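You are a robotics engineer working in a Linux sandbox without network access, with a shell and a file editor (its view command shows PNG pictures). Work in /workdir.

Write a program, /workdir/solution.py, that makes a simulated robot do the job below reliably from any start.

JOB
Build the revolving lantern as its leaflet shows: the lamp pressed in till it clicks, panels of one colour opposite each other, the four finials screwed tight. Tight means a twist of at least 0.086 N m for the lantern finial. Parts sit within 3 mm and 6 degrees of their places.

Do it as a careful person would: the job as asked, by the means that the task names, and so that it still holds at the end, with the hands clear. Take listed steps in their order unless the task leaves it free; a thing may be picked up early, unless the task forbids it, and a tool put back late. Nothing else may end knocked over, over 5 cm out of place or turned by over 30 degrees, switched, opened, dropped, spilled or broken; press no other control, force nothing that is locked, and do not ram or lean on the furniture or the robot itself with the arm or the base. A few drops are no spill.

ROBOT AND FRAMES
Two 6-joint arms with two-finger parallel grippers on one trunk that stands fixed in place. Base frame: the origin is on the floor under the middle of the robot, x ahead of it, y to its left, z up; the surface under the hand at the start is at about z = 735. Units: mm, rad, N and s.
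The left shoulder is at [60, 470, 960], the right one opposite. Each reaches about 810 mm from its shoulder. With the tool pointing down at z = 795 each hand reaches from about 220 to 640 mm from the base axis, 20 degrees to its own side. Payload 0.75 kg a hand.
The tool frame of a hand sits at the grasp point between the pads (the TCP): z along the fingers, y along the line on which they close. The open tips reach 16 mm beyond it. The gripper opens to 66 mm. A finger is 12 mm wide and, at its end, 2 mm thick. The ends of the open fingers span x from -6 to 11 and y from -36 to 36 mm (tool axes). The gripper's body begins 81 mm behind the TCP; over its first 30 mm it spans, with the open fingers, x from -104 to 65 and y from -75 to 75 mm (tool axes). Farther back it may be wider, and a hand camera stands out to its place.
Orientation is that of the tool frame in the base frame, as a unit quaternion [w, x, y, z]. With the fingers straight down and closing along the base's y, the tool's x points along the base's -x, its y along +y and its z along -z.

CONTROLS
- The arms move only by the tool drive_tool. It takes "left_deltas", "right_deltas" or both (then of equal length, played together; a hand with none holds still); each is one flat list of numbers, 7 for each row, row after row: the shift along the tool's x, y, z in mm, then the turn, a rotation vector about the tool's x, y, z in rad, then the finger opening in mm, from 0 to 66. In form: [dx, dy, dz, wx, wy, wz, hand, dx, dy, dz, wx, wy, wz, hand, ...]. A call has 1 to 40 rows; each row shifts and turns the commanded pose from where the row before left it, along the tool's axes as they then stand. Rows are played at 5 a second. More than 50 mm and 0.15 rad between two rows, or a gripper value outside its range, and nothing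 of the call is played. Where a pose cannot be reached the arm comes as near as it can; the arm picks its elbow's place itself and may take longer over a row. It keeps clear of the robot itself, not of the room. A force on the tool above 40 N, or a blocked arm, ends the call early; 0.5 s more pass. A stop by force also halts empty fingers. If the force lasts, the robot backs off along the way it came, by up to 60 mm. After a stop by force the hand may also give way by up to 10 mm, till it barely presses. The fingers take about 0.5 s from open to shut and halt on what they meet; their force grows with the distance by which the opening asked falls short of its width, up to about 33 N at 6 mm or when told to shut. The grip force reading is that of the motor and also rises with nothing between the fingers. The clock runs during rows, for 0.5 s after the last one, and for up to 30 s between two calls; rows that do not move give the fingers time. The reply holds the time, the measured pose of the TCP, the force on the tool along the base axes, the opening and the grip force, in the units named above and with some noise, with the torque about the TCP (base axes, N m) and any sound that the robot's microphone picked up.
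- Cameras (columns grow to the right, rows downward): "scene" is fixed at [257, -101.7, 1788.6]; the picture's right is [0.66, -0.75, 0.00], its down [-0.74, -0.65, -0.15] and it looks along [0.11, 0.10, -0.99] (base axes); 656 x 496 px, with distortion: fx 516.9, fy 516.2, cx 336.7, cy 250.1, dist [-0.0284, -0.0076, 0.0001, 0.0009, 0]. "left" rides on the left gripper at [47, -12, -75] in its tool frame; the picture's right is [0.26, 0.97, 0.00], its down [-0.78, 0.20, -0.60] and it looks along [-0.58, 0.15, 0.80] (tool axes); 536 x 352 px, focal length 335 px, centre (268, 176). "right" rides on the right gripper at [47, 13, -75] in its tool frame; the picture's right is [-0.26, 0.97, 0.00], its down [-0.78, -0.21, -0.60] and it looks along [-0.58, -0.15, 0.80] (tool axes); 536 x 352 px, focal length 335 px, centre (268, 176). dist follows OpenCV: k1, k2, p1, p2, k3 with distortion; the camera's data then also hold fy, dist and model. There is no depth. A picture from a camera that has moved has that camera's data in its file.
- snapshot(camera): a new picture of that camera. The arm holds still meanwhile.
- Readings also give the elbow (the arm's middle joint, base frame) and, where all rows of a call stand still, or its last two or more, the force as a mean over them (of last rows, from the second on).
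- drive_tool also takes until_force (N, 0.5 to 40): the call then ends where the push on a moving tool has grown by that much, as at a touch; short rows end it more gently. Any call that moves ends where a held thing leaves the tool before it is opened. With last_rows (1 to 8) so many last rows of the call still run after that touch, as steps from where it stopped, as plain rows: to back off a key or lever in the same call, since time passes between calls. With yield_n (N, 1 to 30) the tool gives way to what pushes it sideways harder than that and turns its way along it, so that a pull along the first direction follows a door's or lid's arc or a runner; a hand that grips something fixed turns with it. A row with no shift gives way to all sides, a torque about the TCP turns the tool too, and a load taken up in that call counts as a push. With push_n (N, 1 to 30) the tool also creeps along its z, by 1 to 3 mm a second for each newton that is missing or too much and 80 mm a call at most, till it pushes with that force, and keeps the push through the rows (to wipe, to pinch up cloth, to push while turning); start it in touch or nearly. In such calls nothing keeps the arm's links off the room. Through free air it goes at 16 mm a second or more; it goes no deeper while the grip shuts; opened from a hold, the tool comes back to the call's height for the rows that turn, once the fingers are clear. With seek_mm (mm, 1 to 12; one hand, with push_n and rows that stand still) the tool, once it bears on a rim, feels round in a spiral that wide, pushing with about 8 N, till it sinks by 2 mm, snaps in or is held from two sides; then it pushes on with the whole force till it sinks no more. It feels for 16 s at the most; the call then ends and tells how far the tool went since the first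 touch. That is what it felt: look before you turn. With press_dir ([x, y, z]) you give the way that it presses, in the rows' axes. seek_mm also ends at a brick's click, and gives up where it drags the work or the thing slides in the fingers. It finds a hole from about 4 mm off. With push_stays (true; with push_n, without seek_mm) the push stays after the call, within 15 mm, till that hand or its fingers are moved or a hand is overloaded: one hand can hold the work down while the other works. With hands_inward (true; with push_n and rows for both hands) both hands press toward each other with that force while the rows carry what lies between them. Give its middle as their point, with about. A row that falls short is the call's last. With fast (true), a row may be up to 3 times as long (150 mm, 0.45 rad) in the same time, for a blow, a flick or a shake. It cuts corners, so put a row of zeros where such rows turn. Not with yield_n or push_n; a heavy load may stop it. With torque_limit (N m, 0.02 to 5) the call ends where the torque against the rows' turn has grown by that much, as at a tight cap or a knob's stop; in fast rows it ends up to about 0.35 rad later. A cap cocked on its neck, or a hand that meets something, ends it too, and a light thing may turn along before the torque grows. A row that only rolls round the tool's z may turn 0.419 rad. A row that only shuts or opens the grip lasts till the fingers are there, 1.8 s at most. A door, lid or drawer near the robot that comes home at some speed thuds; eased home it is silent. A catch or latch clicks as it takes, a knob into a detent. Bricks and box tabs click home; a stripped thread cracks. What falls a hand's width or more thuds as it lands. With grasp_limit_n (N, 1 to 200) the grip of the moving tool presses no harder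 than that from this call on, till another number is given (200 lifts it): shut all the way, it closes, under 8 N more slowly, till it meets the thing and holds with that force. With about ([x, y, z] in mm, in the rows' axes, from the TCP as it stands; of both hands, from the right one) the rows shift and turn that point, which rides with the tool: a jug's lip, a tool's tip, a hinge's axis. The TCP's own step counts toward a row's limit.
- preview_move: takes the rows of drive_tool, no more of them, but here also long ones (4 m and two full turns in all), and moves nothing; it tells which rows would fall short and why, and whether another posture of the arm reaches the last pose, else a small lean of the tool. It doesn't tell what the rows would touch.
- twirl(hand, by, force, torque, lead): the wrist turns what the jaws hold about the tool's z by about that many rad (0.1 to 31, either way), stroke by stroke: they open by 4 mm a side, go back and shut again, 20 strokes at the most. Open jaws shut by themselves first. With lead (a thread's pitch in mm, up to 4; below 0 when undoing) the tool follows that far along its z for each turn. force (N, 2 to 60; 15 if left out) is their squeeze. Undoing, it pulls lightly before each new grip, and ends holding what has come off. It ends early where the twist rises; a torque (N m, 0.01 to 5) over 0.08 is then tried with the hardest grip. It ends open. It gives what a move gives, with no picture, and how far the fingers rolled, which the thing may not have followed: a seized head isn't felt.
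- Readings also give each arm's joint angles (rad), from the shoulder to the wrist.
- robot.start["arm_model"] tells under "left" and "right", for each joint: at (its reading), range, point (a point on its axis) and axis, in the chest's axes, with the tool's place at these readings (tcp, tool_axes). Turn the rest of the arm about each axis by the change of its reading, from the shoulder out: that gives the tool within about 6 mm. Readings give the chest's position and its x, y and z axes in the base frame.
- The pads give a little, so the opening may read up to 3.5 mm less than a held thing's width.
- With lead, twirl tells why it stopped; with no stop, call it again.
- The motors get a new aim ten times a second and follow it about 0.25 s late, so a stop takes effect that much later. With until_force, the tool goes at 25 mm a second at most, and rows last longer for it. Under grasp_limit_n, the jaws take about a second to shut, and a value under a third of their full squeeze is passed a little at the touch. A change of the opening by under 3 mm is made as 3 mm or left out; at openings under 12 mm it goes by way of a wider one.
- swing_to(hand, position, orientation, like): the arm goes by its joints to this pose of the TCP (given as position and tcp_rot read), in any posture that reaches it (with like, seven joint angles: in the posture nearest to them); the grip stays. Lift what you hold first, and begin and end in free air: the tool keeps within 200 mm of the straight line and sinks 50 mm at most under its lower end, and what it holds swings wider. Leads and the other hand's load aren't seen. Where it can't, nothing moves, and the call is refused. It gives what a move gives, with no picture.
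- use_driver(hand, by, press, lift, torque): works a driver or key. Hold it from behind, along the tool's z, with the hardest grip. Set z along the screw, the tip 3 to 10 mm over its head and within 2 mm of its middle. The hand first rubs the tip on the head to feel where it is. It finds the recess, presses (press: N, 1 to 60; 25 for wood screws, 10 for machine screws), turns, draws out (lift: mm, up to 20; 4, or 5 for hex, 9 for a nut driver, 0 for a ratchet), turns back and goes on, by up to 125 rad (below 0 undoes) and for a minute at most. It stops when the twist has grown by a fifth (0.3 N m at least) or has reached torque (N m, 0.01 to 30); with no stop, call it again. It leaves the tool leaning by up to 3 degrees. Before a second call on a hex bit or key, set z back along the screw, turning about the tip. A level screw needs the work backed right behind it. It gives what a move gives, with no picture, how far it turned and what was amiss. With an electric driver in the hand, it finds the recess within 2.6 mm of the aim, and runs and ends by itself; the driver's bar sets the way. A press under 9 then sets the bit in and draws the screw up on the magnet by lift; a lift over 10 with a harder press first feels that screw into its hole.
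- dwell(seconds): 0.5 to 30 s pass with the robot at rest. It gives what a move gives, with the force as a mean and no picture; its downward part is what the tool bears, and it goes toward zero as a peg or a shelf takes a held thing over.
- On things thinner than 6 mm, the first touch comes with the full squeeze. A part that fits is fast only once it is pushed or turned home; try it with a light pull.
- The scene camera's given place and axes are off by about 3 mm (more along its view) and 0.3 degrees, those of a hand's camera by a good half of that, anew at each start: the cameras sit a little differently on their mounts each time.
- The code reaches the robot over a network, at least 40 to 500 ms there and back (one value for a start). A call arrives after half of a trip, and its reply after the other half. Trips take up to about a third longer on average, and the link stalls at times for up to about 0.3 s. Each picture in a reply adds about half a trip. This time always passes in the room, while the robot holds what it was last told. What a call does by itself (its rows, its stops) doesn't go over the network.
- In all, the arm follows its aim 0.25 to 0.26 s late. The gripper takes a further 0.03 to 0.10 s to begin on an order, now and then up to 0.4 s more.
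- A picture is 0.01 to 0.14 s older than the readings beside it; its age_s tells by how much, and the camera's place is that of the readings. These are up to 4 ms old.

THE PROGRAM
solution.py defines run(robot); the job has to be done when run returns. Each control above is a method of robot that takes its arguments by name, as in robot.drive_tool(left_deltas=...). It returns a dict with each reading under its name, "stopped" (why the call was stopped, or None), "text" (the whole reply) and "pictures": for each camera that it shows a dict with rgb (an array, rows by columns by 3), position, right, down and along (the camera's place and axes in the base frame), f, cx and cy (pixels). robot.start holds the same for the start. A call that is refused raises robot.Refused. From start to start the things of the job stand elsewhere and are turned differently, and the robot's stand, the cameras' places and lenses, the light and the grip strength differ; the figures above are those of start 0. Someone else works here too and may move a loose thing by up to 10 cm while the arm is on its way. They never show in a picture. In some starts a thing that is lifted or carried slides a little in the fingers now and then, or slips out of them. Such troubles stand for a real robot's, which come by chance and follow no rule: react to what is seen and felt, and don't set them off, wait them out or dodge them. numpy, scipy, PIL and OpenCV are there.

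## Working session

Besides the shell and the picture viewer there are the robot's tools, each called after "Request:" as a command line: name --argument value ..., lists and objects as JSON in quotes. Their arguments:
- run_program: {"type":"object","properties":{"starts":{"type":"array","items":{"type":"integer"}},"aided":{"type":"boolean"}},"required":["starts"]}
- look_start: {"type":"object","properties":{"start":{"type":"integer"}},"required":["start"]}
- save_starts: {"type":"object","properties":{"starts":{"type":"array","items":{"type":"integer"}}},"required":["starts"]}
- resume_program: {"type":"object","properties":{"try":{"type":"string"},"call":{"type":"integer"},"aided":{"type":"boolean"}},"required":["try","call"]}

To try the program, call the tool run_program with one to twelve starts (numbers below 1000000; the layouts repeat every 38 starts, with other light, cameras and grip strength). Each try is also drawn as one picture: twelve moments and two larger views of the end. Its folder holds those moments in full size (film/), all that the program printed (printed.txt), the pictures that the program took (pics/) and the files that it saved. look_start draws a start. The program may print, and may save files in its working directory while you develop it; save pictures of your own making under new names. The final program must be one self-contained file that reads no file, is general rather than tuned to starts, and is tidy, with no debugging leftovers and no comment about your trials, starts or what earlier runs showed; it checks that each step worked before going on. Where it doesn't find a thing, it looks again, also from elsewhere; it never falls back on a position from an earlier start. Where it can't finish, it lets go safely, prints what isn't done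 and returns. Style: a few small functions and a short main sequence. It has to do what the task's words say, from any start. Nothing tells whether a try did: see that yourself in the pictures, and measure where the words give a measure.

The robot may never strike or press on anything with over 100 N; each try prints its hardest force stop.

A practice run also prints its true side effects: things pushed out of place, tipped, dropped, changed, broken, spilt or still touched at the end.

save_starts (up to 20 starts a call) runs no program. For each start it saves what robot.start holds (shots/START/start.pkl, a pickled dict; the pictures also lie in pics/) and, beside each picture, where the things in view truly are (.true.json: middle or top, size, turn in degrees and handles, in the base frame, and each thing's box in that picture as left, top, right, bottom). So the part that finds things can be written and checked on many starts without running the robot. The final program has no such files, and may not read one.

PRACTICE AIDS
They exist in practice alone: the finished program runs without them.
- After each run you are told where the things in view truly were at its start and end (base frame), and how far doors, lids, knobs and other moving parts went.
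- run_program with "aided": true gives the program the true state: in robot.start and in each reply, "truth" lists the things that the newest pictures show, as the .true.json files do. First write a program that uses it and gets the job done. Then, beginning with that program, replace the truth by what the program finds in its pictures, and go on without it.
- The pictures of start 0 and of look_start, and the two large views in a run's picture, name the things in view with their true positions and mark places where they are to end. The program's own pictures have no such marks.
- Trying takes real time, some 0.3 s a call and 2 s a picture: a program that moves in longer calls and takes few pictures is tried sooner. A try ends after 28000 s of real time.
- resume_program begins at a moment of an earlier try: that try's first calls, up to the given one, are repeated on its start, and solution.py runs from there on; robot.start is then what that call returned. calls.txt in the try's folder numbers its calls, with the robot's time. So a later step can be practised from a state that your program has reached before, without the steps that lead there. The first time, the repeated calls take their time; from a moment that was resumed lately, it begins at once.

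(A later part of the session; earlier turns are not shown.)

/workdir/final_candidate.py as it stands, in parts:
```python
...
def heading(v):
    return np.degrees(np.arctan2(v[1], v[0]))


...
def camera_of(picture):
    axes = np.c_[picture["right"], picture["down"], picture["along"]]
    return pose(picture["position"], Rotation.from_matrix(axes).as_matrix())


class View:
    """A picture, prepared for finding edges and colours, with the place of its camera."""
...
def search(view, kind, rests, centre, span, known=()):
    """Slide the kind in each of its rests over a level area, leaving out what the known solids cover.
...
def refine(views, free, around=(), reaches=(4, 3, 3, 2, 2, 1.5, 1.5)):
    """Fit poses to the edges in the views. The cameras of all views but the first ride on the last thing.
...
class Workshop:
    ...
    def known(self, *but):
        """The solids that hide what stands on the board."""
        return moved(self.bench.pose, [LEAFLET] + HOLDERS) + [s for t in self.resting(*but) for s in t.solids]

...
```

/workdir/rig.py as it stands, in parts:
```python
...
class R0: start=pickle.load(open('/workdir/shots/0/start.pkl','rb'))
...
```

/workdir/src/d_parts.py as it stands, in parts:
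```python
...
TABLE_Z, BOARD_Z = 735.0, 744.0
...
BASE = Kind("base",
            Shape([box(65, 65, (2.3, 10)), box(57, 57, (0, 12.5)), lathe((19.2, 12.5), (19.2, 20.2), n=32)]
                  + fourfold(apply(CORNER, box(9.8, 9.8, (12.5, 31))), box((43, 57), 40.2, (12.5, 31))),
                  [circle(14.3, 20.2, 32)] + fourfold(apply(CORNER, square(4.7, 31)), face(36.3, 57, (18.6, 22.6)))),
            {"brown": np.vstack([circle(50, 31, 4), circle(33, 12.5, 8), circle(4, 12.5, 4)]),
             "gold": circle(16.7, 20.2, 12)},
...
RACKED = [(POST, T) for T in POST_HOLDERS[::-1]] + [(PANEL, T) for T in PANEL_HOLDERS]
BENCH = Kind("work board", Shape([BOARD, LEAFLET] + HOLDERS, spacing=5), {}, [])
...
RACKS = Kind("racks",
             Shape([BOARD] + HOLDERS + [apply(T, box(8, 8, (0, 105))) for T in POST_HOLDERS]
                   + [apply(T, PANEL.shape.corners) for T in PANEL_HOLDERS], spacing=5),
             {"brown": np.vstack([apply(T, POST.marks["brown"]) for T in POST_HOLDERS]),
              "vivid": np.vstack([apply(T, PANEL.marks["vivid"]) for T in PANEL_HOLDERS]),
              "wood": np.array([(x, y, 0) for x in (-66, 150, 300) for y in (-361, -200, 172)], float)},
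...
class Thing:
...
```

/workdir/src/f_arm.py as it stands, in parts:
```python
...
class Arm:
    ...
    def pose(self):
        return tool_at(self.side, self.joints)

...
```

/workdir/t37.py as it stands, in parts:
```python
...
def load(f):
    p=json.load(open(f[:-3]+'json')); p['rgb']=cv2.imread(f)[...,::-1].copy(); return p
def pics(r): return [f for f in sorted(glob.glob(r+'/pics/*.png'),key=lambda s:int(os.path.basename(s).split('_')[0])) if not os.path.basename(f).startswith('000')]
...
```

```bash
cd /workdir && sed -n 1,245p src/e_view.py; ls runs 2>/dev/null | tail -30; ls | head -100
```

```text
# ---------------------------------------------------------------- pictures

def ramp(x, low, high):
    return np.clip((x - low) / (high - low), 0, 1)


def camera_of(picture):
    axes = np.c_[picture["right"], picture["down"], picture["along"]]
    return pose(picture["position"], Rotation.from_matrix(axes).as_matrix())


class View:
    """A picture, prepared for finding edges and colours, with the place of its camera."""

    def __init__(self, picture, camera, hand=()):
        self.camera, self.hand = camera, list(hand)
        self.lens = np.array([[picture["f"], 0, picture["cx"] - 0.5],
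                              [0, picture.get("fy", picture["f"]), picture["cy"] - 0.5], [0, 0, 1]])
        rgb = cv2.undistort(picture["rgb"], self.lens, np.array(picture.get("dist", [0.0] * 5))).astype(np.float32)
        red, green, blue = np.log(cv2.GaussianBlur(rgb, (0, 0), 0.8) + 6).transpose(2, 0, 1)
        gold = ramp(green - blue, 0.5, 0.9)
        self.colours = {"gold": gold, "gilt": cv2.dilate(ramp(green - blue, 0.48, 0.68), np.ones((5, 5))),
                        "white": ramp(red - blue, 0.45, 0.3) * ramp(green, 4.2, 4.5),
                        "brown": ramp(red - green, 0.28, 0.4) * (1 - gold),
                        "vivid": np.maximum(gold, ramp(red - green, 0.7, 0.9)),
                        "wood": ramp(red - green, 0.4, 0.3) * ramp(green - blue, 0.15, 0.25) * (1 - gold)}
        self.layers = {"light": cv2.GaussianBlur(np.sqrt(rgb * 255), (0, 0), 0.6),
                       "gold": np.dstack([60 * ramp(green - blue, 0.35, 0.95)] * 3)}
        grey = (red < 4.45) & (np.abs(red - blue) < 0.36) & (red - green < 0.22)
        grey = cv2.morphologyEx(grey.astype(np.uint8), cv2.MORPH_OPEN, np.ones((7, 7)))
        self.blind = cv2.dilate(grey, np.ones((7, 7))) > 0
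        self.size = self.blind.shape[::-1]
        self.edge_maps = {}

    def project(self, points):
        p = apply(inv(self.camera), points) @ self.lens.T
        return p[:, :2] / np.maximum(p[:, 2:], 1)

    def covered(self, solids, border=3):
        """The pixels that convex solids take up."""
        mask = np.zeros(self.blind.shape, np.uint8)
        for solid in solids:
            if apply(inv(self.camera), solid)[:, 2].min() > 1:
                hull = cv2.convexHull(self.project(solid).round().clip(-30000, 30000).astype(np.int32))
                cv2.fillConvexPoly(mask, hull, 1)
        return cv2.dilate(mask, np.ones((2 * border + 1,) * 2)) > 0

    def sees(self, points):
        uv = self.project(points).round().astype(int)
        inside = (uv > 2).all(1) & (uv < np.array(self.size) - 3).all(1)
        in_hand = np.linalg.norm(points - self.camera[:3, 3], axis=1) < 112
        inside[inside] = in_hand[inside] | ~self.blind[uv[inside, 1], uv[inside, 0]]
        return inside

    def normals(self, points, along):
        t = unit(self.project(points + 0.1 * along) - self.project(points))
        return np.c_[-t[:, 1], t[:, 0]]

    def edges(self, layer):
        """For each of twelve directions, a map of where the picture changes along it."""
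        if layer not in self.edge_maps:
            gx, gy = (cv2.Sobel(self.layers[layer], -1, *d) / 8 for d in ((1, 0), (0, 1)))
            slopes = [np.linalg.norm(gx * math.cos(a) + gy * math.sin(a), axis=2)
                      for a in np.arange(12) * np.pi / 12]
            self.edge_maps[layer] = [cv2.GaussianBlur(ramp(slopes[k] - slopes[k - 6], 1, 9), (0, 0), 1.2)
                                     for k in range(12)]
        return self.edge_maps[layer]

    def slopes(self, layer, uv, normals, steps):
        """How fast the picture changes across each edge, at half-pixel steps along its normal."""
        profile, steps = 0, np.r_[steps[0] - 0.5, steps, steps[-1] + 0.5]
        for aside in (-1, 0, 1):
            at = uv[:, None] + aside * normals[:, None, ::-1] * (1, -1) + steps[:, None] * normals[:, None]
            profile += cv2.remap(self.layers[layer], at.astype(np.float32), None, cv2.INTER_LINEAR,
                                 borderMode=cv2.BORDER_REPLICATE) / 3
        return np.linalg.norm(profile[:, 2:] - profile[:, :-2], axis=2)

    def match(self, layer, uv, normals, reach):
        """How far along its normal each pixel lies from a clear edge, and how clear that is."""
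        steps = np.arange(-reach - 0.5, reach + 0.51, 0.5)
        slope = self.slopes(layer, uv, normals, steps)
        before, here, after = slope[:, :-2], slope[:, 1:-1], slope[:, 2:]
        nearness = np.exp(-0.5 * (steps[1:-1] / (0.6 * reach)) ** 2)
        merit = ((here >= after) & (here > before)) * np.minimum(here, 25) * nearness
        best = np.arange(len(uv)), merit.argmax(1)
        vertex = 0.25 * (before - after)[best] / np.minimum((before - 2 * here + after)[best], -1e-6)
        weight = ramp(here[best], 3, 13) * (merit[best] > 0)
        return np.where(weight > 0, steps[1:-1][best[1]] + vertex, 0), weight

    def trace(self, thing, index):
        """Pixels and normals of a thing's edge samples, the samples, and how their pixels move with them."""
        shape = thing.kind.shape
        points = apply(thing.pose, shape.points[index])
        normals = self.normals(points, shape.along[index] @ thing.pose[:3, :3].T)
        p = apply(inv(self.camera), points)
        gradients = np.c_[normals, -(normals * p[:, :2]).sum(1) / p[:, 2]] * self.lens[0, 0] / p[:, 2:]
        return self.project(points), normals, points, gradients @ self.camera[:3, :3].T


def search(view, kind, rests, centre, span, known=()):
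    """Slide the kind in each of its rests over a level area, leaving out what the known solids cover.

    Gives (score, pose) pairs, best first.
    """
    pitch = np.linalg.norm(centre - view.camera[:3, 3]) / view.lens[0, 0]
    half = (np.ones(2) * span / pitch).astype(int)
    size = tuple(2 * half + 1)
    hidden = view.blind | view.covered(known)
    maps = {name: np.where(hidden, 0.25, m).astype(np.float32)
            for name, m in [*enumerate(view.edges(kind.layer)), *view.colours.items()]}
    to_pixels = view.lens @ inv(view.camera)[:3]

    def mean(names, points):
        total = np.zeros(size[::-1], np.float32)
        for name, point in zip(names, points):
            H = to_pixels @ np.array([[pitch, 0, 0, 0], [0, pitch, 0, 0], [*point - pitch * np.r_[half, 0], 1]]).T
            total += cv2.warpPerspective(maps[name], H, size, flags=cv2.WARP_INVERSE_MAP, borderValue=0.25)
        return total / len(points)

    scores, rests = [], [shift(*-apply(rest, kind.heart)[:2]) @ rest for rest in rests]
    for rest in rests:
        T = pose(centre) @ rest
        index = kind.shape.outline(apply(inv(T), view.camera[:3, 3]))
        index = index[np.linspace(0, len(index) - 1, 60 + int(kind.shape.radius)).astype(int)]
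        points = apply(T, kind.shape.points[index])
        normals = view.normals(points, kind.shape.along[index] @ T[:3, :3].T)
        score = mean(np.round(heading(normals.T) / 15).astype(int) % 12, points)
        for colour, marks in kind.marks.items():
            score *= mean([colour] * len(marks), apply(T, marks)) ** (1 / len(kind.marks))
        scores.append(np.sqrt(score))
    best, which = np.max(scores, 0), np.argmax(scores, 0)
    peaks = np.argwhere(best == cv2.dilate(best, np.ones((5, 5))))
    peaks = sorted(map(tuple, peaks), key=lambda p: -best[p])[:40]
    return [(best[p], pose(centre + pitch * np.r_[p[::-1] - half, 0]) @ rests[which[p]]) for p in peaks]


def search_plane(view, panel):
    """Poses in the panel's own plane at which the view shows it, best first."""
    plane, flat = panel.pose @ pose(PANEL.heart) @ turn("x", 90), copy.copy(view)
    flat.camera = inv(plane) @ view.camera
    rests = [turn("z", a) @ inv(plane) @ panel.pose for a in range(-90, 90, 4)]
    return [plane @ T for _, T in search(flat, PANEL, rests, np.zeros(3), 90)]


def leverage(frame, points, gradients):
    """How much the pixels move as the points shift along, and turn about, the frame's axes."""
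    gradients = gradients @ frame[:3, :3]
    return np.c_[gradients, np.cross(apply(inv(frame), points), gradients)]


def stepped(T, frame, step):
    return frame @ nudged(np.eye(4), step) @ inv(frame) @ T


def traces(views, free, shown):
    """For each thing in each view: its edge samples' pixels and normals, and how they move with all poses."""
    for (v, t), index in shown.items():
        uv, normals, points, gradients = views[v].trace(free[t][0], index)
        moves = np.zeros((len(uv), len(free), 6))
        moves[:, t] = leverage(free[t][1], points, gradients)
        if v:
            moves[:, -1] -= leverage(free[-1][1], points, gradients)
        yield v, t, uv, normals, moves.reshape(len(uv), -1)


def rough_fit(views, free, shown, slack):
    """The steps, within the slack, after which most edge samples meet edges of the views."""
    few = {key: index[np.linspace(0, len(index) - 1, min(len(index), 130)).astype(int)] for key, index in shown.items()}
    edges, moves = zip(*[(views[v].slopes(free[t][0].kind.layer, uv, normals, np.arange(-60, 60.1, 0.5)), moves)
                         for v, t, uv, normals, moves in traces(views, free, few)])
    edges, moves = ramp(np.vstack(edges), 2, 11), (2 * np.vstack(moves) * slack).astype(np.float32)
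    random, best = np.random.default_rng(0), np.zeros((1, len(slack)))
    for spread, blur in ((1, 5), (0.5, 4), (0.3, 3), (0.2, 2), (0.12, 1.5), (0.06, 1)):
        for _ in free:
            x = best[random.integers(len(best), size=3000)] + spread * random.normal(size=(3000, len(slack)))
            x = np.vstack([best, x]).astype(np.float32)
            near = cv2.GaussianBlur(edges, (0, 0), blur, sigmaY=0.01) - cv2.blur(edges, (31, 1)) / 2
            score = near[np.arange(len(edges)), (x @ moves.T + 120.5).astype(int).clip(0, 240)].mean(1)
            best = x[np.argsort(0.006 / len(few) * (x ** 2).sum(1) - score)[:60]]
    return best[0] * slack


def refine(views, free, around=(), reaches=(4, 3, 3, 2, 2, 1.5, 1.5)):
    """Fit poses to the edges in the views. The cameras of all views but the first ride on the last thing.

    `free` lists (thing, frame, slack): how far (mm, degrees) the thing may be off along the frame's axes.
    Gives for each thing the share of its edges that were found, and the weight matrix of the fit.
    """
    things = [thing for thing, _, _ in free]
    starts, riders = [thing.pose for thing in things], [inv(things[-1].pose) @ view.camera for view in views[1:]]
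    slack = np.concatenate([np.r_[s[:3], np.radians(s[3:])] for _, _, s in free])

    def place(x):
        for (thing, frame, _), start, step in zip(free, starts, x.reshape(-1, 6)):
            thing.pose = stepped(start, frame, step)
        for view, rider in zip(views[1:], riders):
            view.camera = things[-1].pose @ rider

    def visible():
        shown = {(v, t): showing(view, thing, [other.body for other in things if other is not thing] + [*around])
                 for v, view in enumerate(views) for t, thing in enumerate(things[:-1] if v else things)}
        return {key: index for key, index in shown.items() if len(index) > 5}

    shown = visible()
    x = rough_fit(views, free, shown, slack) if shown else 0 * slack
    place(x)
    for round_, reach in enumerate(reaches):
        normal, pull, found = np.diag(slack ** -2), -x / slack ** 2, np.zeros((len(things), 2))
        shown = shown if round_ % 4 else visible()
        for v, t, uv, normals, moves in traces(views, free, shown):
            miss, weight = views[v].match(things[t].kind.layer, uv, normals, reach)
            found[t] += (weight * (np.abs(miss) < 1)).sum(), len(uv)
            weight = weight / (1 + (miss / (0.4 * reach)) ** 2) / (1 + len(uv) / 150)
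            normal += moves.T @ (moves * weight[:, None])
            pull += moves.T @ (weight * miss)
        x = x + np.linalg.solve(normal, pull)
        place(x)
    return found[:, 0] / (found[:, 1] + 5), normal


def best_fit(view, thing, frame, slack, around=(), starts=None):
    """Fit the thing from its pose, or from one start after another till it fits well. Gives the share and the pose."""
    results = []
    for start in starts or thing.likenesses:
        trial = Thing(thing.kind, start)
        found, _ = refine([view], [(trial, frame, slack)], around)
        results.append((found[0], trial.pose))
        if found[0] > thing.kind.good:
            break
    return max(results, key=lambda r: r[0] - 0.003 * min(20, distance_apart(thing.kind, r[1], thing.pose)))


def showing(view, thing, others):
    """Indices of the thing's edge samples that the view shows."""
    eye, shape = view.camera[:3, 3], thing.kind.shape
    index = shape.outline(apply(inv(thing.pose), eye))
    index = index[view.sees(apply(thing.pose, shape.points[index]))]
    for other, at in view.hand + others:
        if len(index):
            index = index[~other.hides(apply(inv(at) @ thing.pose, shape.points[index]), apply(inv(at), eye))]
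    return index
042_start68
042_start69
042_start71
042_start75
043_start71
044_start71
045_start100
045_start109
045_start72
045_start73
045_start74
045_start76
045_start77
045_start78
045_start79
045_start80
045_start81
045_start82
046_start114
046_start138
046_start83
046_start84
046_start85
046_start86
046_start87
046_start90
046_start94
046_start96
046_start97
046_start98
__pycache__
build.py
cal6.pkl
cl.py
crop.py
dev.py
e1.py
e2.py
e3.py
e4.py
e5.py
ed.py
final_candidate.py
g1.py
g10.py
g11.py
g12.py
g2.py
g3.py
g4.py
g5.py
g6.py
g7.py
g8.py
g9.py
h.py
hid.py
last.sh
lint.py
m.png
m037.png
m45.png
mc.py
mem.txt
mont.py
mp.py
o1.png
o1.txt
o2.txt
o3.txt
o4.txt
old
p1.py
p2.py
p3.py
pics
rig.py
rp.pkl
rp.py
rq.py
rr.py
runs
rv.py
shots
show.py
show2.py
show3.py
solution.py
src
start0
t1.py
t10.py
t11.py
t12.py
t13.py
t14.py
t15.py
t16.py
t17.py
t18.py
t19.py
t2.py
t20.py
t21.py
t22.py
t23.py
t3.out
t3.py
t36.py
t37.py
t38.py
t39.py
t4.py
t40.py
t41.py
t42.py
t43.pkl
t43.py
t44.py
t45.py
t46.py
t47.py
t48.py
t49.pkl
t49.py
t5.py
t50.py
t51.pkl
t51.py
```

```bash
cd /workdir && nproc && cat t37.py | head -30 && ls shots | wc -l && sed -n 1,20p src/g_world.py && sed -n 112,235p src/g_world.py
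```

```text
2
from rig import *
import h,multiprocessing as mp
h.NOTE=lambda *a:None
def load(f):
    p=json.load(open(f[:-3]+'json')); p['rgb']=cv2.imread(f)[...,::-1].copy(); return p
def pics(r): return [f for f in sorted(glob.glob(r+'/pics/*.png'),key=lambda s:int(os.path.basename(s).split('_')[0])) if not os.path.basename(f).startswith('000')]
def job(a):
    r,first=a; P=pics(r)[first:first+13]; shop=Workshop(R0); out=[]
    class R:
        start=R0.start
        def snapshot(s,camera): f=P.pop(0); assert camera in f,(camera,f); return {'pictures':{camera:load(f)}}
    shop.robot=shop.left.robot=shop.right.robot=R()
    def sv():
        p=shop.robot.snapshot('scene')['pictures']['scene']; return View(p,camera_of(p))
    shop.scene_view=sv; h.find_racks_and_base(shop)
    base=shop.base; rough=base.pose; S=[]; fs=[]
    def r_(*a,**k):
        res=h_ref(*a,**k); fs.append(res[0][0]); return res
    h_ref=h.refine; h.refine=r_
    idx=[]
    for arm in shop.arms:
        arm.width=66
        for i in range(6):
            s=h.sight_base(shop,arm) if NEW else h.sight_base(arm,base); idx.append(len(S) if s else None)
            if s: S.append(s); base.pose,m=h.fit_arms(shop,S,rough)
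    h.refine=h_ref
    return '%s %2d '%(r[-7:],first)+' '.join('%.2f/%s'%(f,'  - ' if i is None else '%4.1f'%m[i]) for f,i in zip(fs,idx))
import inspect
NEW='shop' in inspect.signature(h.sight_base).parameters
if __name__=='__main__':
40


# ---------------------------------------------------------------- the work place: what is where, and ways through it

PARKED = {"left": pointing((270, 560, 1010), 25), "right": pointing((270, -560, 1010), -25)}
TUCKED = {"left": pointing((270, 170, 1070), -50), "right": pointing((270, -170, 1070), 50)}
WORK_PLACE = np.array([(x, y, BOARD_Z) for x in range(260, 700, 40) for y in range(-400, 340, 40)])
SIGHT = unit([0, -0.14, 1])
SWEEP = [(350, -300), (350, -80), (550, -80), (550, -300), (380, 120), (400, 320), (560, 100), (420, -520)]


class Workshop:
    def __init__(self, robot):
        self.robot = robot
        self.arms = self.left, self.right = Arm(robot, "left"), Arm(robot, "right")
        self.things, self.bench, self.newest = [], None, None
        self.scene_shift, self.side_fix = np.zeros(3), np.eye(4)
        self.setbacks, self.random = 0, np.random.default_rng(0)

    def whim(self):

    # -- looking

    def out_of_sight(self, arm):
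        """A resting pose in which the arm hides little of the work place from the scene camera."""
        def hidden(T):
            eye = self.robot.start["pictures"]["scene"]["position"]
            return sum(shape.hides(apply(inv(at), WORK_PLACE), apply(inv(at), eye)).mean()
                       for shape, at in arm.bodies(arm.solve(T)))

        return min(PARKED[arm.side], TUCKED[arm.side], key=hidden)

    def scene_view(self):
        for arm in self.arms:
            if self.bench:
                self.travel(arm, self.out_of_sight(arm))
            else:
                arm.follow(joint_path(arm.side, [arm.joints, arm.solve(self.out_of_sight(arm))]))
        picture = self.robot.snapshot(camera="scene")["pictures"]["scene"]
        return View(picture, pose(self.scene_shift) @ camera_of(picture))

    def viewpoints(self, arm, point, distance, tilts=(-20, 0, 20, 40)):
        """The arm's postures in which its camera looks at a point between the open fingers."""
        for bearing, tilt in itertools.product(range(0, 360, 15), tilts):
            T = pointing(point, bearing, tilt) @ pose(-apply(arm.mount, SIGHT * distance))
            if arm.solve(T, 0.03) is not None:
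                yield arm.solve(T)

    def look_at(self, point, distance, arms=None, but=(), slant=90):
        """A picture of a point, from a free and unhindered viewpoint close to the arm's posture.

        Views that are more than `slant` degrees off the vertical are avoided.
        """
        obstacles, screens, options = self.obstacles(), self.obstacles(*but), []
        aims = np.array(point) + np.vstack([circle(12, 8, 5), [0, 0, 4]])
        for arm, further in itertools.product(arms or self.arms, (0, 60, 130)):
            for q in self.viewpoints(arm, point, distance + further):
                away = np.abs(q - arm.joints) @ (1, 1, 1, 0.6, 0.6, 0.4)
                eye = (tool_at(arm.side, q) @ arm.mount)[:3, 3]
                low = angle(eye - point, UP) / 30 + max(0, angle(eye - point, UP) - slant) / 6
                options.append((away + further / 50 + low + 2 * self.whim(), arm, q, eye))
        for allowed in (0, 3, 6):
            for _, arm, q, eye in sorted(options, key=lambda o: o[0]):
                hidden = sum(shape.hides(apply(inv(at), aims), apply(inv(at), eye)) for shape, at in screens)
                if np.count_nonzero(hidden) <= allowed and self.room(arm, q, obstacles, 66) > 20:
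                    self.travel(arm, tool_at(arm.side, q), None if arm.held else 66.0, rest=1)
                    return arm.view()
        raise Trouble(f"no view of {np.round(point)}")

    def aim_across(self, arm, point, bearings, around):
        """Bring the arm's camera to look at a point from the side, about along one of the bearings."""
        options = []
        for distance in (220, 270, 330):
            for q in self.viewpoints(arm, point, distance, (15, 30, 42)):
                ahead = tool_at(arm.side, q)[:3, 2]
                amiss = min(abs(wrap(heading(ahead) - bearing)) for bearing in bearings) + angle(ahead, UP)
                options.append((amiss / 20 + strain(q) + distance / 50 + self.whim(), q))
        for _, q in sorted(options, key=lambda o: o[0]):
            if self.room(arm, q, self.obstacles() + around, 66) >= 30:
                return self.travel(arm, tool_at(arm.side, q), 66.0)
        raise Trouble("no view from the side")

    def known(self, *but):
        """The solids that hide what stands on the board."""
        return moved(self.bench.pose, [LEAFLET] + HOLDERS) + [s for t in self.resting(*but) for s in t.solids]

    def candidates(self, view, thing, centre, span, rests=None):
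        """Poses at which the view shows something like the thing, best first."""
        level = np.r_[centre[:2], self.top_at(centre)]
        for score, T in search(view, thing.kind, rests or thing.kind.rests, level, span, self.known(thing)):
            heart = apply(T, thing.kind.heart)
            ray = heart - view.camera[:3, 3]
            if score > 0.45:
                yield pose(ray / ray[2] * (self.top_at(heart) - level[2])) @ T

    def spot(self, view, thing, span=30):
        """Measure the thing's pose, if the view shows it, in whichever way it rests, near where it is thought to be."""
        results, around = [(0, None)], [t.body for t in self.resting(thing)]
        for _, rests in itertools.groupby(thing.kind.rests, key=lambda rest: round(rest[2, 2], 2)):
            for guess in itertools.islice(self.candidates(view, thing, thing.heart, span, list(rests)), 1):
                trial = Thing(thing.kind, guess)
                uneven = np.ptp(self.top_at(apply(guess, thing.kind.shape.corners))) > 0
                slack = (6, 6, 5, 8, 8, 10) if uneven else (6, 6, 1, 1, 1, 10)
                results.append(best_fit(view, trial, pose(trial.heart), slack, around))
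        found, T = max(results, key=lambda r: r[0])
        if found > thing.kind.faint:
            thing.pose = T
        return found > thing.kind.faint

    def confirm(self, view, thing, spare=0.0):
        """Improve the thing's pose, if the view shows it there."""
        found, T = best_fit(view, thing, pose(thing.heart), (3, 3, 1, 1, 1, 2), self.obstacles(thing)[1:])
        if found > thing.kind.faint + spare:
            thing.pose = T
        return found > thing.kind.faint + spare

    def inspect(self, thing, arms=None):
        slant = 35 if thing.kind is FINIAL else 90
        view = self.look_at(thing.heart, 120 + 1.5 * thing.kind.shape.radius, arms, [thing], slant)
        if thing.kind in (POST, PANEL) and thing.upright and self.confirm(view, thing, 0.12):
            return True
        return self.spot(view, thing) or self.confirm(view, thing, 0.27)

    def wide_views(self, *places):
        """Views of the whole work place with the area that each serves; first those of the given places."""
        for place in places:
            yield self.look_at(place, 400), place, 150
        yield self.scene_view(), np.array([480, -60, BOARD_Z]), (260, 540)
        for x, y in SWEEP:
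            place = np.array([x, y, BOARD_Z])
            yield self.look_at(place, 400), place, 160

    def locate(self, thing, arms=None):
        """Look closely at the thing; if it isn't there, hunt for it."""
        if self.inspect(thing, arms):
            return
        last = thing.pose
        for view, centre, span in self.wide_views(np.r_[thing.heart[:2], BOARD_Z]):
            for thing.pose in list(self.candidates(view, thing, centre, span))[:1]:
                if self.inspect(thing):
                    return
        thing.pose = last
        raise Trouble(f"the {thing.kind.name} wasn't found")
```

```bash
cd /workdir && time timeout 400 python t57.py runs/046_start*
```

```text
046_start114 bench (311.0 60.0 744.0 | yaw 1.7 le rough [429. -52.] refined 0.87 [431. -52.] cal [433. -57. 744.] shift [ 4. -6.] shift2 [ 2. -6.] worst 2.2 n12
046_start138 bench (371.9 -36.4 743.9 | yaw 3.5 l rough [ 515. -140.] refined 0.83 [ 516. -139.] cal [ 521. -136.  744.] shift [6. 4.] shift2 [5. 4.] worst 1.3 n12
046_start83 bench (333.4 98.5 744.0 | yaw -1.4 l rough [496.   1.] refined 0.88 [497.   0.] cal [485.   9. 744.] shift [-11.   9.] shift2 [-12.   9.] worst 1.8 n12
046_start84 bench (410.4 83.8 744.1 | yaw -0.1 l rough [595. -29.] refined 0.83 [597. -29.] cal [600. -26. 744.] shift [5. 3.] shift2 [4. 3.] worst 1.6 n12
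046_start85 bench (374.0 -3.0 743.9 | yaw -2.8 l rough [ 532. -105.] refined 0.86 [ 534. -105.] cal [ 531. -107.  744.] shift [-1. -2.] shift2 [-3. -2.] worst 1.6 n12
046_start86 bench (330.5 95.3 744.0 | yaw -0.9 l rough [460.  11.] refined 0.81 [461.  11.] cal [468.   7. 744.] shift [ 8. -5.] shift2 [ 7. -5.] worst 1.6 n12
046_start87 bench (386.7 72.9 744.1 | yaw -3.3 l rough [534. -40.] refined 0.80 [536. -41.] cal [543. -34. 744.] shift [9. 7.] shift2 [7. 8.] worst 1.7 n12
046_start90 bench (311.7 59.6 744.0 | yaw 0.9 le rough [463. -19.] refined 0.81 [466. -15.] cal [464. -10. 744.] shift [0. 9.] shift2 [-2.  5.] worst 1.9 n12
046_start94 bench (297.5 89.6 743.9 | yaw 0.2 le rough [460.  -4.] refined 0.82 [463.  -4.] cal [471.  -6. 744.] shift [10. -2.] shift2 [ 8. -2.] worst 1.4 n12
046_start96 bench (328.7 18.4 743.9 | yaw 2.0 le rough [477. -21.] refined 0.83 [479. -19.] cal [482. -15. 744.] shift [6. 6.] shift2 [4. 4.] worst 2.3 n12
046_start97 bench (358.9 -2.6 743.9 | yaw 4.2 le rough [ 525. -142.] refined 0.34 [ 529. -146.] cal [544. -77. 744.] shift [19. 65.] shift2 [15. 69.] worst 1.8 n12
046_start98 bench (380.9 48.0 744.0 | yaw 0.7 le rough [517. -48.] refined 0.87 [519. -48.] cal [520. -46. 744.] shift [3. 2.] shift2 [1. 1.] worst 1.2 n12
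real	2m11.121s
user	4m15.557s
sys	0m0.941s
```

```bash
cd /workdir && ls runs/046_start97/pics | head -5 && cat > t58.py <<'EOF'
from t37 import *
def job(r):
    f=pics(r)[0]; assert 'scene' in f
    p=load(f); view=View(p,camera_of(p))
    shop=Workshop(R0); shop.scene_view=lambda:view
    racks = Thing(RACKS, search(view, RACKS, RACKS.rests, np.array([370, 40, BOARD_Z]), (110, 130))[0][1])
    fr,_=refine([view], [(racks, pose(racks.heart), (9, 9, 0.3, 0.1, 0.1, 3))], reaches=(3, 2, 2, 1.5))
    shop.bench = Thing(BENCH, racks.pose)
    shop.things = [Thing(kind, racks.pose @ T) for kind, T in RACKED]
    hits = search(view, BASE, BASE.rests, np.array([500, -60, BOARD_Z]), (220, 340), shop.known())
    out=[]
    for s,T in hits[:5]:
        b=Thing(BASE,T); fo,_=refine([view],[(b,pose(b.heart),(9,9,.3,.1,.1,3))],reaches=(3,2,2,1.5))
        out.append('%.2f/%.2f(%d,%d,%d)'%(s,fo[0],*b.pose[:2,3],heading(b.pose[:3,0])))
    return '%-13s racks %.2f '%(r[5:],fr[0])+' '.join(out)
if __name__=='__main__':
    with mp.Pool(2) as pool:
        for s in pool.imap(job,sys.argv[1:]): print(s,flush=True)
EOF
time timeout 500 python t58.py runs/046_start* runs/045_start* runs/042_start*; grep -n "^BASE" -A4 src/d_parts.py; grep -n "class Kind" -A22 src/d_parts.py
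```

```text
000_left.json
000_left.png
000_right.json
000_right.png
000_scene.json
046_start114  racks 0.73 0.63/0.87(431,-51,10) 0.36/0.43(545,-266,7) 0.36/0.36(544,-255,7) 0.36/0.43(545,-266,7) 0.34/0.87(431,-51,10)
046_start138  racks 0.79 0.73/0.83(515,-139,5) 0.44/0.44(532,-137,4) 0.42/0.35(575,-352,16) 0.40/0.39(575,-352,16) 0.39/0.82(515,-139,5)
046_start83   racks 0.77 0.68/0.88(497,0,88) 0.38/0.88(497,0,88) 0.37/0.88(497,0,-1) 0.37/0.88(497,0,88) 0.36/0.41(558,-221,36)
046_start84   racks 0.68 0.71/0.83(596,-28,27) 0.40/0.33(596,-252,53) 0.37/0.83(596,-28,27) 0.37/0.83(596,-28,26) 0.37/0.53(583,-35,26)
046_start85   racks 0.74 0.70/0.86(533,-105,87) 0.38/0.86(533,-105,87) 0.38/0.86(533,-105,87) 0.38/0.47(597,-302,3) 0.37/0.31(592,-317,87)
046_start86   racks 0.80 0.67/0.81(461,11,8) 0.38/0.80(461,11,8) 0.38/0.54(447,9,8) 0.37/0.41(553,-216,83) 0.37/0.44(554,-207,84)
046_start87   racks 0.75 0.76/0.80(535,-41,64) 0.44/0.42(586,-281,63) 0.43/0.80(535,-41,64) 0.42/0.54(550,-48,64) 0.41/0.54(523,-35,64)
046_start90   racks 0.79 0.64/0.81(465,-15,54) 0.40/0.81(465,-15,54) 0.38/0.34(509,-218,0) 0.37/0.81(465,-15,54) 0.36/0.28(510,-242,1)
046_start94   racks 0.73 0.69/0.82(462,-4,0) 0.41/0.83(463,-3,0) 0.39/0.80(462,-4,90) 0.37/0.49(482,-233,2) 0.36/0.50(482,-233,1)
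046_start96   racks 0.76 0.69/0.83(478,-18,9) 0.41/0.83(478,-18,9) 0.41/0.84(478,-18,9) 0.40/0.41(497,-234,60) 0.40/0.40(492,-242,59)
046_start97   racks 0.65 0.61/0.34(528,-146,2) 0.55/0.37(549,-139,23) 0.54/0.41(553,-132,24) 0.52/0.33(575,-402,31) 0.51/0.51(519,-76,22)
046_start98   racks 0.78 0.68/0.87(518,-47,67) 0.38/0.87(518,-47,67) 0.37/0.87(518,-47,67) 0.36/0.45(622,-257,8) 0.36/0.34(530,-50,42)
045_start100  racks 0.77 0.70/0.77(516,-139,5) 0.39/0.39(578,-352,17) 0.39/0.77(516,-139,5) 0.39/0.77(516,-139,5) 0.38/0.77(516,-139,5)
045_start109  racks 0.67 0.71/0.74(605,-186,81) 0.45/0.43(460,-378,40) 0.42/0.42(636,-191,82) 0.38/0.42(460,-378,39) 0.38/0.75(605,-186,81)
045_start72   racks 0.72 0.71/0.84(499,-78,46) 0.40/0.84(499,-78,46) 0.38/0.45(570,-274,5) 0.38/0.84(499,-78,46) 0.38/0.85(499,-78,46)
045_start73   racks 0.77 0.55/0.84(479,-46,0) 0.40/0.40(536,-313,33) 0.39/0.40(539,-317,34) 0.37/0.39(539,-319,29) 0.34/0.83(479,-47,0)
045_start74   racks 0.73 0.71/0.84(493,-78,86) 0.42/0.52(508,-78,86) 0.39/0.43(511,-256,86) 0.38/0.84(493,-78,86) 0.37/0.84(493,-78,86)
045_start76   racks 0.83 0.69/0.85(437,-47,11) 0.41/0.84(437,-47,11) 0.41/0.85(437,-47,11) 0.38/0.85(437,-47,11) 0.38/0.84(437,-47,11)
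045_start77   racks 0.77 0.71/0.83(536,-1,87) 0.41/0.34(528,-254,48) 0.40/0.83(536,-1,-2) 0.39/0.55(522,-1,87) 0.38/0.83(536,-1,87)
045_start78   racks 0.79 0.66/0.79(550,-8,63) 0.39/0.51(557,6,60) 0.39/0.79(550,-8,63) 0.38/0.33(495,-206,2) 0.37/0.79(550,-8,63)
045_start79   racks 0.80 0.68/0.87(503,-119,3) 0.36/0.37(582,-298,37) 0.36/0.86(503,-119,3) 0.35/0.87(503,-119,3) 0.35/0.86(503,-119,3)
045_start80   racks 0.85 0.66/0.82(517,37,0) 0.42/0.82(517,37,0) 0.41/0.60(517,23,0) 0.40/0.82(517,37,0) 0.39/0.82(517,37,0)
045_start81   racks 0.78 0.65/0.89(537,-25,71) 0.36/0.90(537,-25,71) 0.36/0.90(537,-25,71) 0.36/0.89(537,-25,71) 0.36/0.46(585,-207,68)
045_start82   racks 0.79 0.69/0.85(527,-79,2) 0.40/0.85(526,-79,2) 0.38/0.85(527,-79,92) 0.37/0.85(527,-79,2) 0.37/0.85(527,-79,2)
042_start60   racks 0.76 0.69/0.81(521,-52,67) 0.42/0.52(527,-37,66) 0.39/0.80(521,-52,67) 0.38/0.53(516,-65,66) 0.38/0.81(521,-52,67)
042_start61   racks 0.81 0.71/0.86(536,-84,2) 0.38/0.86(536,-84,2) 0.38/0.56(551,-84,92) 0.37/0.85(536,-84,2) 0.36/0.44(518,-85,4)
042_start62   racks 0.73 0.67/0.82(514,-133,5) 0.37/0.44(576,-346,17) 0.36/0.81(514,-133,5) 0.36/0.80(514,-133,5) 0.36/0.81(514,-133,5)
042_start63   racks 0.82 0.69/0.82(614,-113,6) 0.45/0.62(633,-111,6) 0.41/0.60(598,-115,6) 0.41/0.51(584,-306,51) 0.38/0.61(633,-111,7)
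042_start64   racks 0.76 0.68/0.82(481,33,2) 0.39/0.83(481,33,2) 0.39/0.38(501,-203,83) 0.38/0.86(481,33,2) 0.38/0.37(502,-195,84)
042_start65   racks 0.78 0.62/0.80(534,2,47) 0.38/0.42(580,-279,47) 0.37/0.80(534,2,47) 0.35/0.58(525,-8,46) 0.34/0.24(572,-279,38)
042_start66   racks 0.75 0.67/0.87(484,-40,86) 0.48/0.35(517,-303,55) 0.47/0.40(530,-313,40) 0.47/0.38(485,-5,87) 0.47/0.40(525,-308,50)
042_start67   racks 0.71 0.68/0.88(530,-109,32) 0.40/0.41(611,-301,28) 0.38/0.88(530,-109,32) 0.37/0.42(611,-301,28) 0.37/0.88(530,-109,32)
042_start68   racks 0.78 0.71/0.88(586,-40,3) 0.44/0.35(634,-324,20) 0.42/0.35(631,-316,20) 0.39/0.87(586,-40,3) 0.38/0.87(586,-40,3)
042_start69   racks 0.78 0.69/0.84(474,-51,0) 0.40/0.56(490,-51,0) 0.39/0.83(474,-51,0) 0.37/0.45(520,-285,58) 0.36/0.44(520,-285,59)
042_start71   racks 0.74 0.70/0.79(607,-185,80) 0.43/0.54(623,-188,79) 0.43/0.32(460,-374,38) 0.40/0.79(607,-185,80) 0.38/0.30(460,-373,39)
042_start75   racks 0.79 0.68/0.83(483,-57,0) 0.41/0.40(527,-297,59) 0.40/0.83(483,-57,90) 0.39/0.85(482,-57,90) 0.39/0.83(483,-57,0)
49:BASE = Kind("base",
50-            Shape([box(65, 65, (2.3, 10)), box(57, 57, (0, 12.5)), lathe((19.2, 12.5), (19.2, 20.2), n=32)]
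51-                  + fourfold(apply(CORNER, box(9.8, 9.8, (12.5, 31))), box((43, 57), 40.2, (12.5, 31))),
52-                  [circle(14.3, 20.2, 32)] + fourfold(apply(CORNER, square(4.7, 31)), face(36.3, 57, (18.6, 22.6)))),
53-            {"brown": np.vstack([circle(50, 31, 4), circle(33, 12.5, 8), circle(4, 12.5, 4)]),
30:class Kind:
31-    """A sort of part: its shape, its colour marks and the poses in which it rests on a top.
32-
33-    `layer` is where its edges show, `heart` and `width` where and how wide it is pinched. Of its edges the
34-    share `faint` has to be found when it rests and `sure` when it is held; with `good` no better fit is sought.
35-    """
36-    name: str
37-    shape: Shape
38-    marks: dict
39-    rests: list
40-    layer: str = "light"
41-    heart: tuple = (0, 0, 0)
42-    width: float = 0.0
43-    squeeze: float = FULL_SQUEEZE
44-    faint: float = 0.33
45-    sure: float = 0.39
46-    good: float = 0.78
47-
48-
49-BASE = Kind("base",
50-            Shape([box(65, 65, (2.3, 10)), box(57, 57, (0, 12.5)), lathe((19.2, 12.5), (19.2, 20.2), n=32)]
51-                  + fourfold(apply(CORNER, box(9.8, 9.8, (12.5, 31))), box((43, 57), 40.2, (12.5, 31))),
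52-                  [circle(14.3, 20.2, 32)] + fourfold(apply(CORNER, square(4.7, 31)), face(36.3, 57, (18.6, 22.6)))),
real	1m33.738s
user	3m4.163s
sys	0m0.803s
```

```bash
cd /workdir && cat src/m_main.py && python -c "
import cv2,glob
f=sorted(glob.glob('runs/046_start97/pics/*scene.png'))[1]; print(f)
im=cv2.imread(f); cv2.imwrite('m.png',cv2.resize(im,None,fx=2,fy=2,interpolation=cv2.INTER_CUBIC))"
```

```text
# ---------------------------------------------------------------- the steps of the job

def survey(shop):
    find_racks_and_base(shop)
    calibrate(shop)
    find_loose_parts(shop)


def clear_site(shop):
    """Take away what lies where the base is to stand, also a part that has fallen there."""
    empty_hands(shop)
    for thing in shop.loose(ROOF, DRUM, LAMP, FINIAL):
        if thing.astray:
            shop.locate(thing)
        if in_the_way(shop, thing):
            make_handy(shop, thing)


def set_base(shop):
    base = shop.base
    if shop.right.held is base:
        put_down(shop, shop.right, min((site(shop) @ turn("z", a) for a in range(0, 360, 90)),
                                       key=lambda T: angle(T[:3, 0], base.pose[:3, 0])), 27)
    clear_site(shop)
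    shop.locate(base, [shop.right])
    if np.linalg.norm(gap(base.pose, site(shop))[:2]) > 15 or abs(wrap(heading(base.pose[:3, 0]), 90)) > 8:
        carry(shop, base, *plan_base_move(shop, base))
        shop.locate(base, [shop.right])
    base.pose = base.pose @ turn("z", -90 * round(heading(base.pose[:3, 0]) / 90))
    base.seat = np.eye(4)


def lay_out(shop):
    """Stand the loose parts within reach; one that is hemmed in by the racks waits till they are empty."""
    for thing in shop.loose(ROOF, DRUM, LAMP, FINIAL):
        attempt(shop, functools.partial(make_handy, thing=thing))


def take_from_above(shop, kind):
    """Have a part of the kind upright in the right hand; one that sits badly or keeps failing is taken anew."""
    thing, arm = shop.loose(kind)[0], shop.right
    if arm.held is not thing or angle(arm.grip[:3, 2], -UP) > 30 or shop.setbacks >= 3:
        make_handy(shop, thing)
        pick(shop, thing, plumb_grasp(shop, thing))
        arm.line(shift(z=50) @ arm.pose, step=12)
    return thing


def fit_lamp(shop):
    take_from_above(shop, LAMP)
    seat = easiest(shop, shift(z=12.5), 15)
    set_in(shop, seat, 7.7, press_home)
    release(shop, seat, 90)


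def fit_drum(shop):
    take_from_above(shop, DRUM)
    seat = easiest(shop, shift(z=39), 15)
    set_in(shop, seat, 13, above=72)
    release(shop, seat)


def free_seat(shop, kind, seats):
    taken = [t.seat[:2, 3] for t in shop.mounted() if t.kind is kind]
    return next(s for s in seats if all(np.linalg.norm(s[:2, 3] - place) > 9 for place in taken))


def fit_post(shop):
    post = shop.loose(POST)[0]
    seat = free_seat(shop, POST, [turn("z", a) @ shift(50, 50, 31) @ turn("z", 180) for a in (0, 90, 180, 270)])
    if shop.right.held is not post:
        pass_over(shop, post, [seat])
    set_in(shop, seat, 18)
    release(shop, seat)


def fit_panel(shop):
    panel = shop.loose(PANEL)[0]
    seat = free_seat(shop, PANEL, [turn("z", a) @ shift(0, 50, 31) for a in ((180, 0) if panel.red else (90, 270))])
    if shop.right.held is not panel:
        pass_over(shop, panel, [seat, seat @ turn("z", 180)])
    seat = easiest(shop, seat, 180)
    set_in(shop, seat, 105, bearing=-80 if panel.red else -35, dodge=7)
    release(shop, seat)


def fit_roof(shop):
    take_from_above(shop, ROOF)
    seat = easiest(shop, shift(z=136), 90)
    set_in(shop, seat, 16)
    release(shop, seat)


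def start_finial(shop):
    """Put a finial on a free stud, with the fingers so turned that the side camera sees between them."""
    finial = take_from_above(shop, FINIAL)
    seat = free_seat(shop, FINIAL, [turn("z", a) @ shift(50, 50, ROOF_TOP + THREAD) for a in (0, 180, 90, 270)])
    seat = seat @ turn("z", -85 - heading(tool_over(shop, seat, 0)[:3, 0]))
    set_in(shop, seat, 3.8, bearing=-85)
    shop.mount(finial, seat)


def tighten_finial(shop):
    arm = shop.right
    if shop.newest.seat is None:
        start_finial(shop)
    finial = shop.newest
    if arm.held is finial:
        arm.held = None
    else:
        come_back_to(shop, finial)
    screw_tight(shop, finial)
    open_round(shop, finial)
    arm.line(arm.pose @ shift(z=-45))
    if not sight_finial(shop, finial):
        raise Trouble("the tightened finial doesn't show")


STEPS = [("find the parts", survey), ("set the base ready", set_base), ("lay out the parts", lay_out),
         ("tell the panels apart", sight_racks), ("press in the lamp", fit_lamp), ("hang the drum", fit_drum),
         *[("set in a post", fit_post)] * 4, *[("slide in a panel", fit_panel)] * 4, ("lay on the roof", fit_roof),
         *[("put a finial on", start_finial), ("screw a finial tight", tighten_finial),
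           ("see where the lantern stands", find_lantern)] * 4]


def draw_back(shop, arm):
    """If the hand is close to something: open and draw it back, or lift the part that it holds."""
    if shop.room(arm, arm.joints, shop.obstacles() + shop.other(arm).bodies()) < 12:
        if not arm.held:
            arm.set_opening(min(66, max(arm.width + 14, 32)))
        arm.line(shift(z=40) @ arm.pose if arm.held else arm.pose @ shift(z=-50), step=12)


def recover(shop):
    """After trouble, get the hands free and see where the lantern stands."""
    for arm in shop.arms[::-1] if shop.bench else ():
        with contextlib.suppress(Trouble):
            draw_back(shop, arm)
    if shop.mounted():
        with contextlib.suppress(Trouble):
            if shop.right.held:
                shop.park(shop.right)
            find_lantern(shop)


def attempt(shop, step):
    """Try a step till it works or the setbacks grow too many. Gives whether it worked."""
    shop.setbacks = 0
    for _ in range(12):
        try:
            step(shop)
            return True
        except Trouble as trouble:
            print("trouble:", trouble)
            NOTE("TROUBLE", trouble)
            recover(shop)
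            shop.setbacks += 3 if isinstance(trouble, NoWay) else 1
            if shop.setbacks > 5:
                break
    return False


def leave(shop):
    """Set down what the hands still hold and take them out of the way."""
    for arm in shop.arms if shop.bench else ():
        with contextlib.suppress(Trouble):
            if arm.held:
                unload(shop, arm)
            shop.park(arm)


def run(robot):
    shop, steps = Workshop(robot), list(STEPS)
    while steps and attempt(shop, steps[0][1]):
        steps.pop(0)
    leave(shop)
    print("not done: " + ", ".join(name for name, _ in steps) if steps else "the lantern is built")
runs/046_start97/pics/004_scene.png
```

View /workdir/m.png

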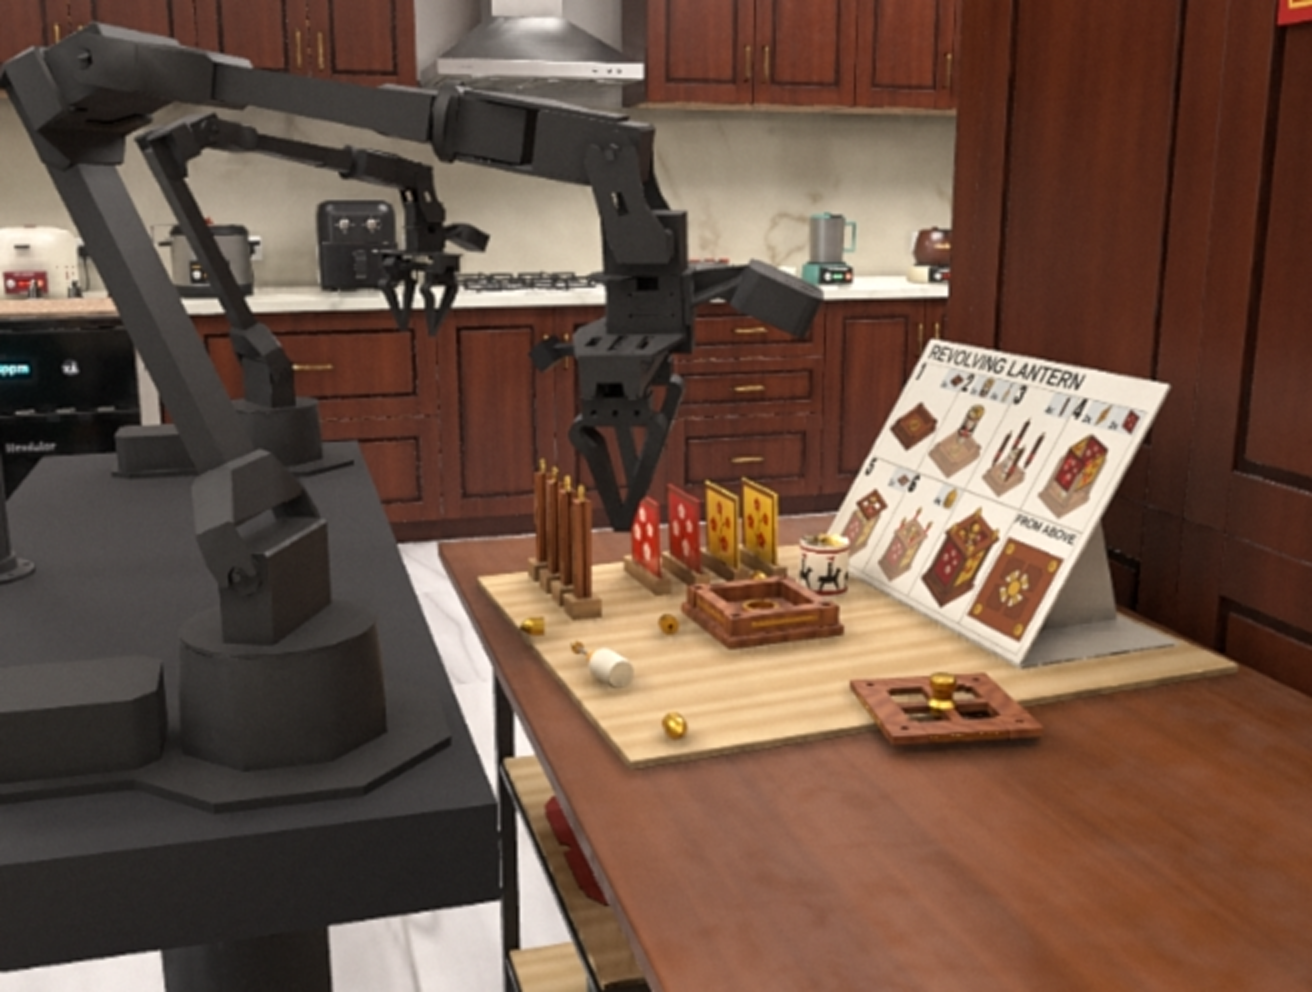

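```bash
cd /workdir && sed -n 49,58p src/d_parts.py; grep -n -i "base" runs/046_start97/*.txt | head; cat runs/046_start97/pics/004_scene.json; ls runs/046_start97
```

```text
BASE = Kind("base",
            Shape([box(65, 65, (2.3, 10)), box(57, 57, (0, 12.5)), lathe((19.2, 12.5), (19.2, 20.2), n=32)]
                  + fourfold(apply(CORNER, box(9.8, 9.8, (12.5, 31))), box((43, 57), 40.2, (12.5, 31))),
                  [circle(14.3, 20.2, 32)] + fourfold(apply(CORNER, square(4.7, 31)), face(36.3, 57, (18.6, 22.6)))),
            {"brown": np.vstack([circle(50, 31, 4), circle(33, 12.5, 8), circle(4, 12.5, 4)]),
             "gold": circle(16.7, 20.2, 12)},
            standing(*range(0, 90, 4)), heart=(0, 0, 22), width=14)
ROOF = Kind("roof",
            Shape(fourfold(box((35, 65), (35, 65), (0, 8)), box((40, 65), 35, (0, 8)))
                  + [box(40, 5, (0, 8)), box(5, 40, (0, 8)), lathe((12.5, 8), (7.5, 15)),
{"position": [68.5, -1303.8, 1183.2], "right": [0.9578, -0.2875, 0.0], "down": [-0.0662, -0.2205, -0.9732], "along": [0.2798, 0.9321, -0.2302], "f": 658.9, "cx": 336.7, "cy": 250.1, "fy": 658.0, "dist": [-0.0284, -0.0076, 0.0001, 0.0009, 0], "model": "radial", "age_s": 0.103}calls.txt
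film
film.png
pics
printed.txt
solution.py
```

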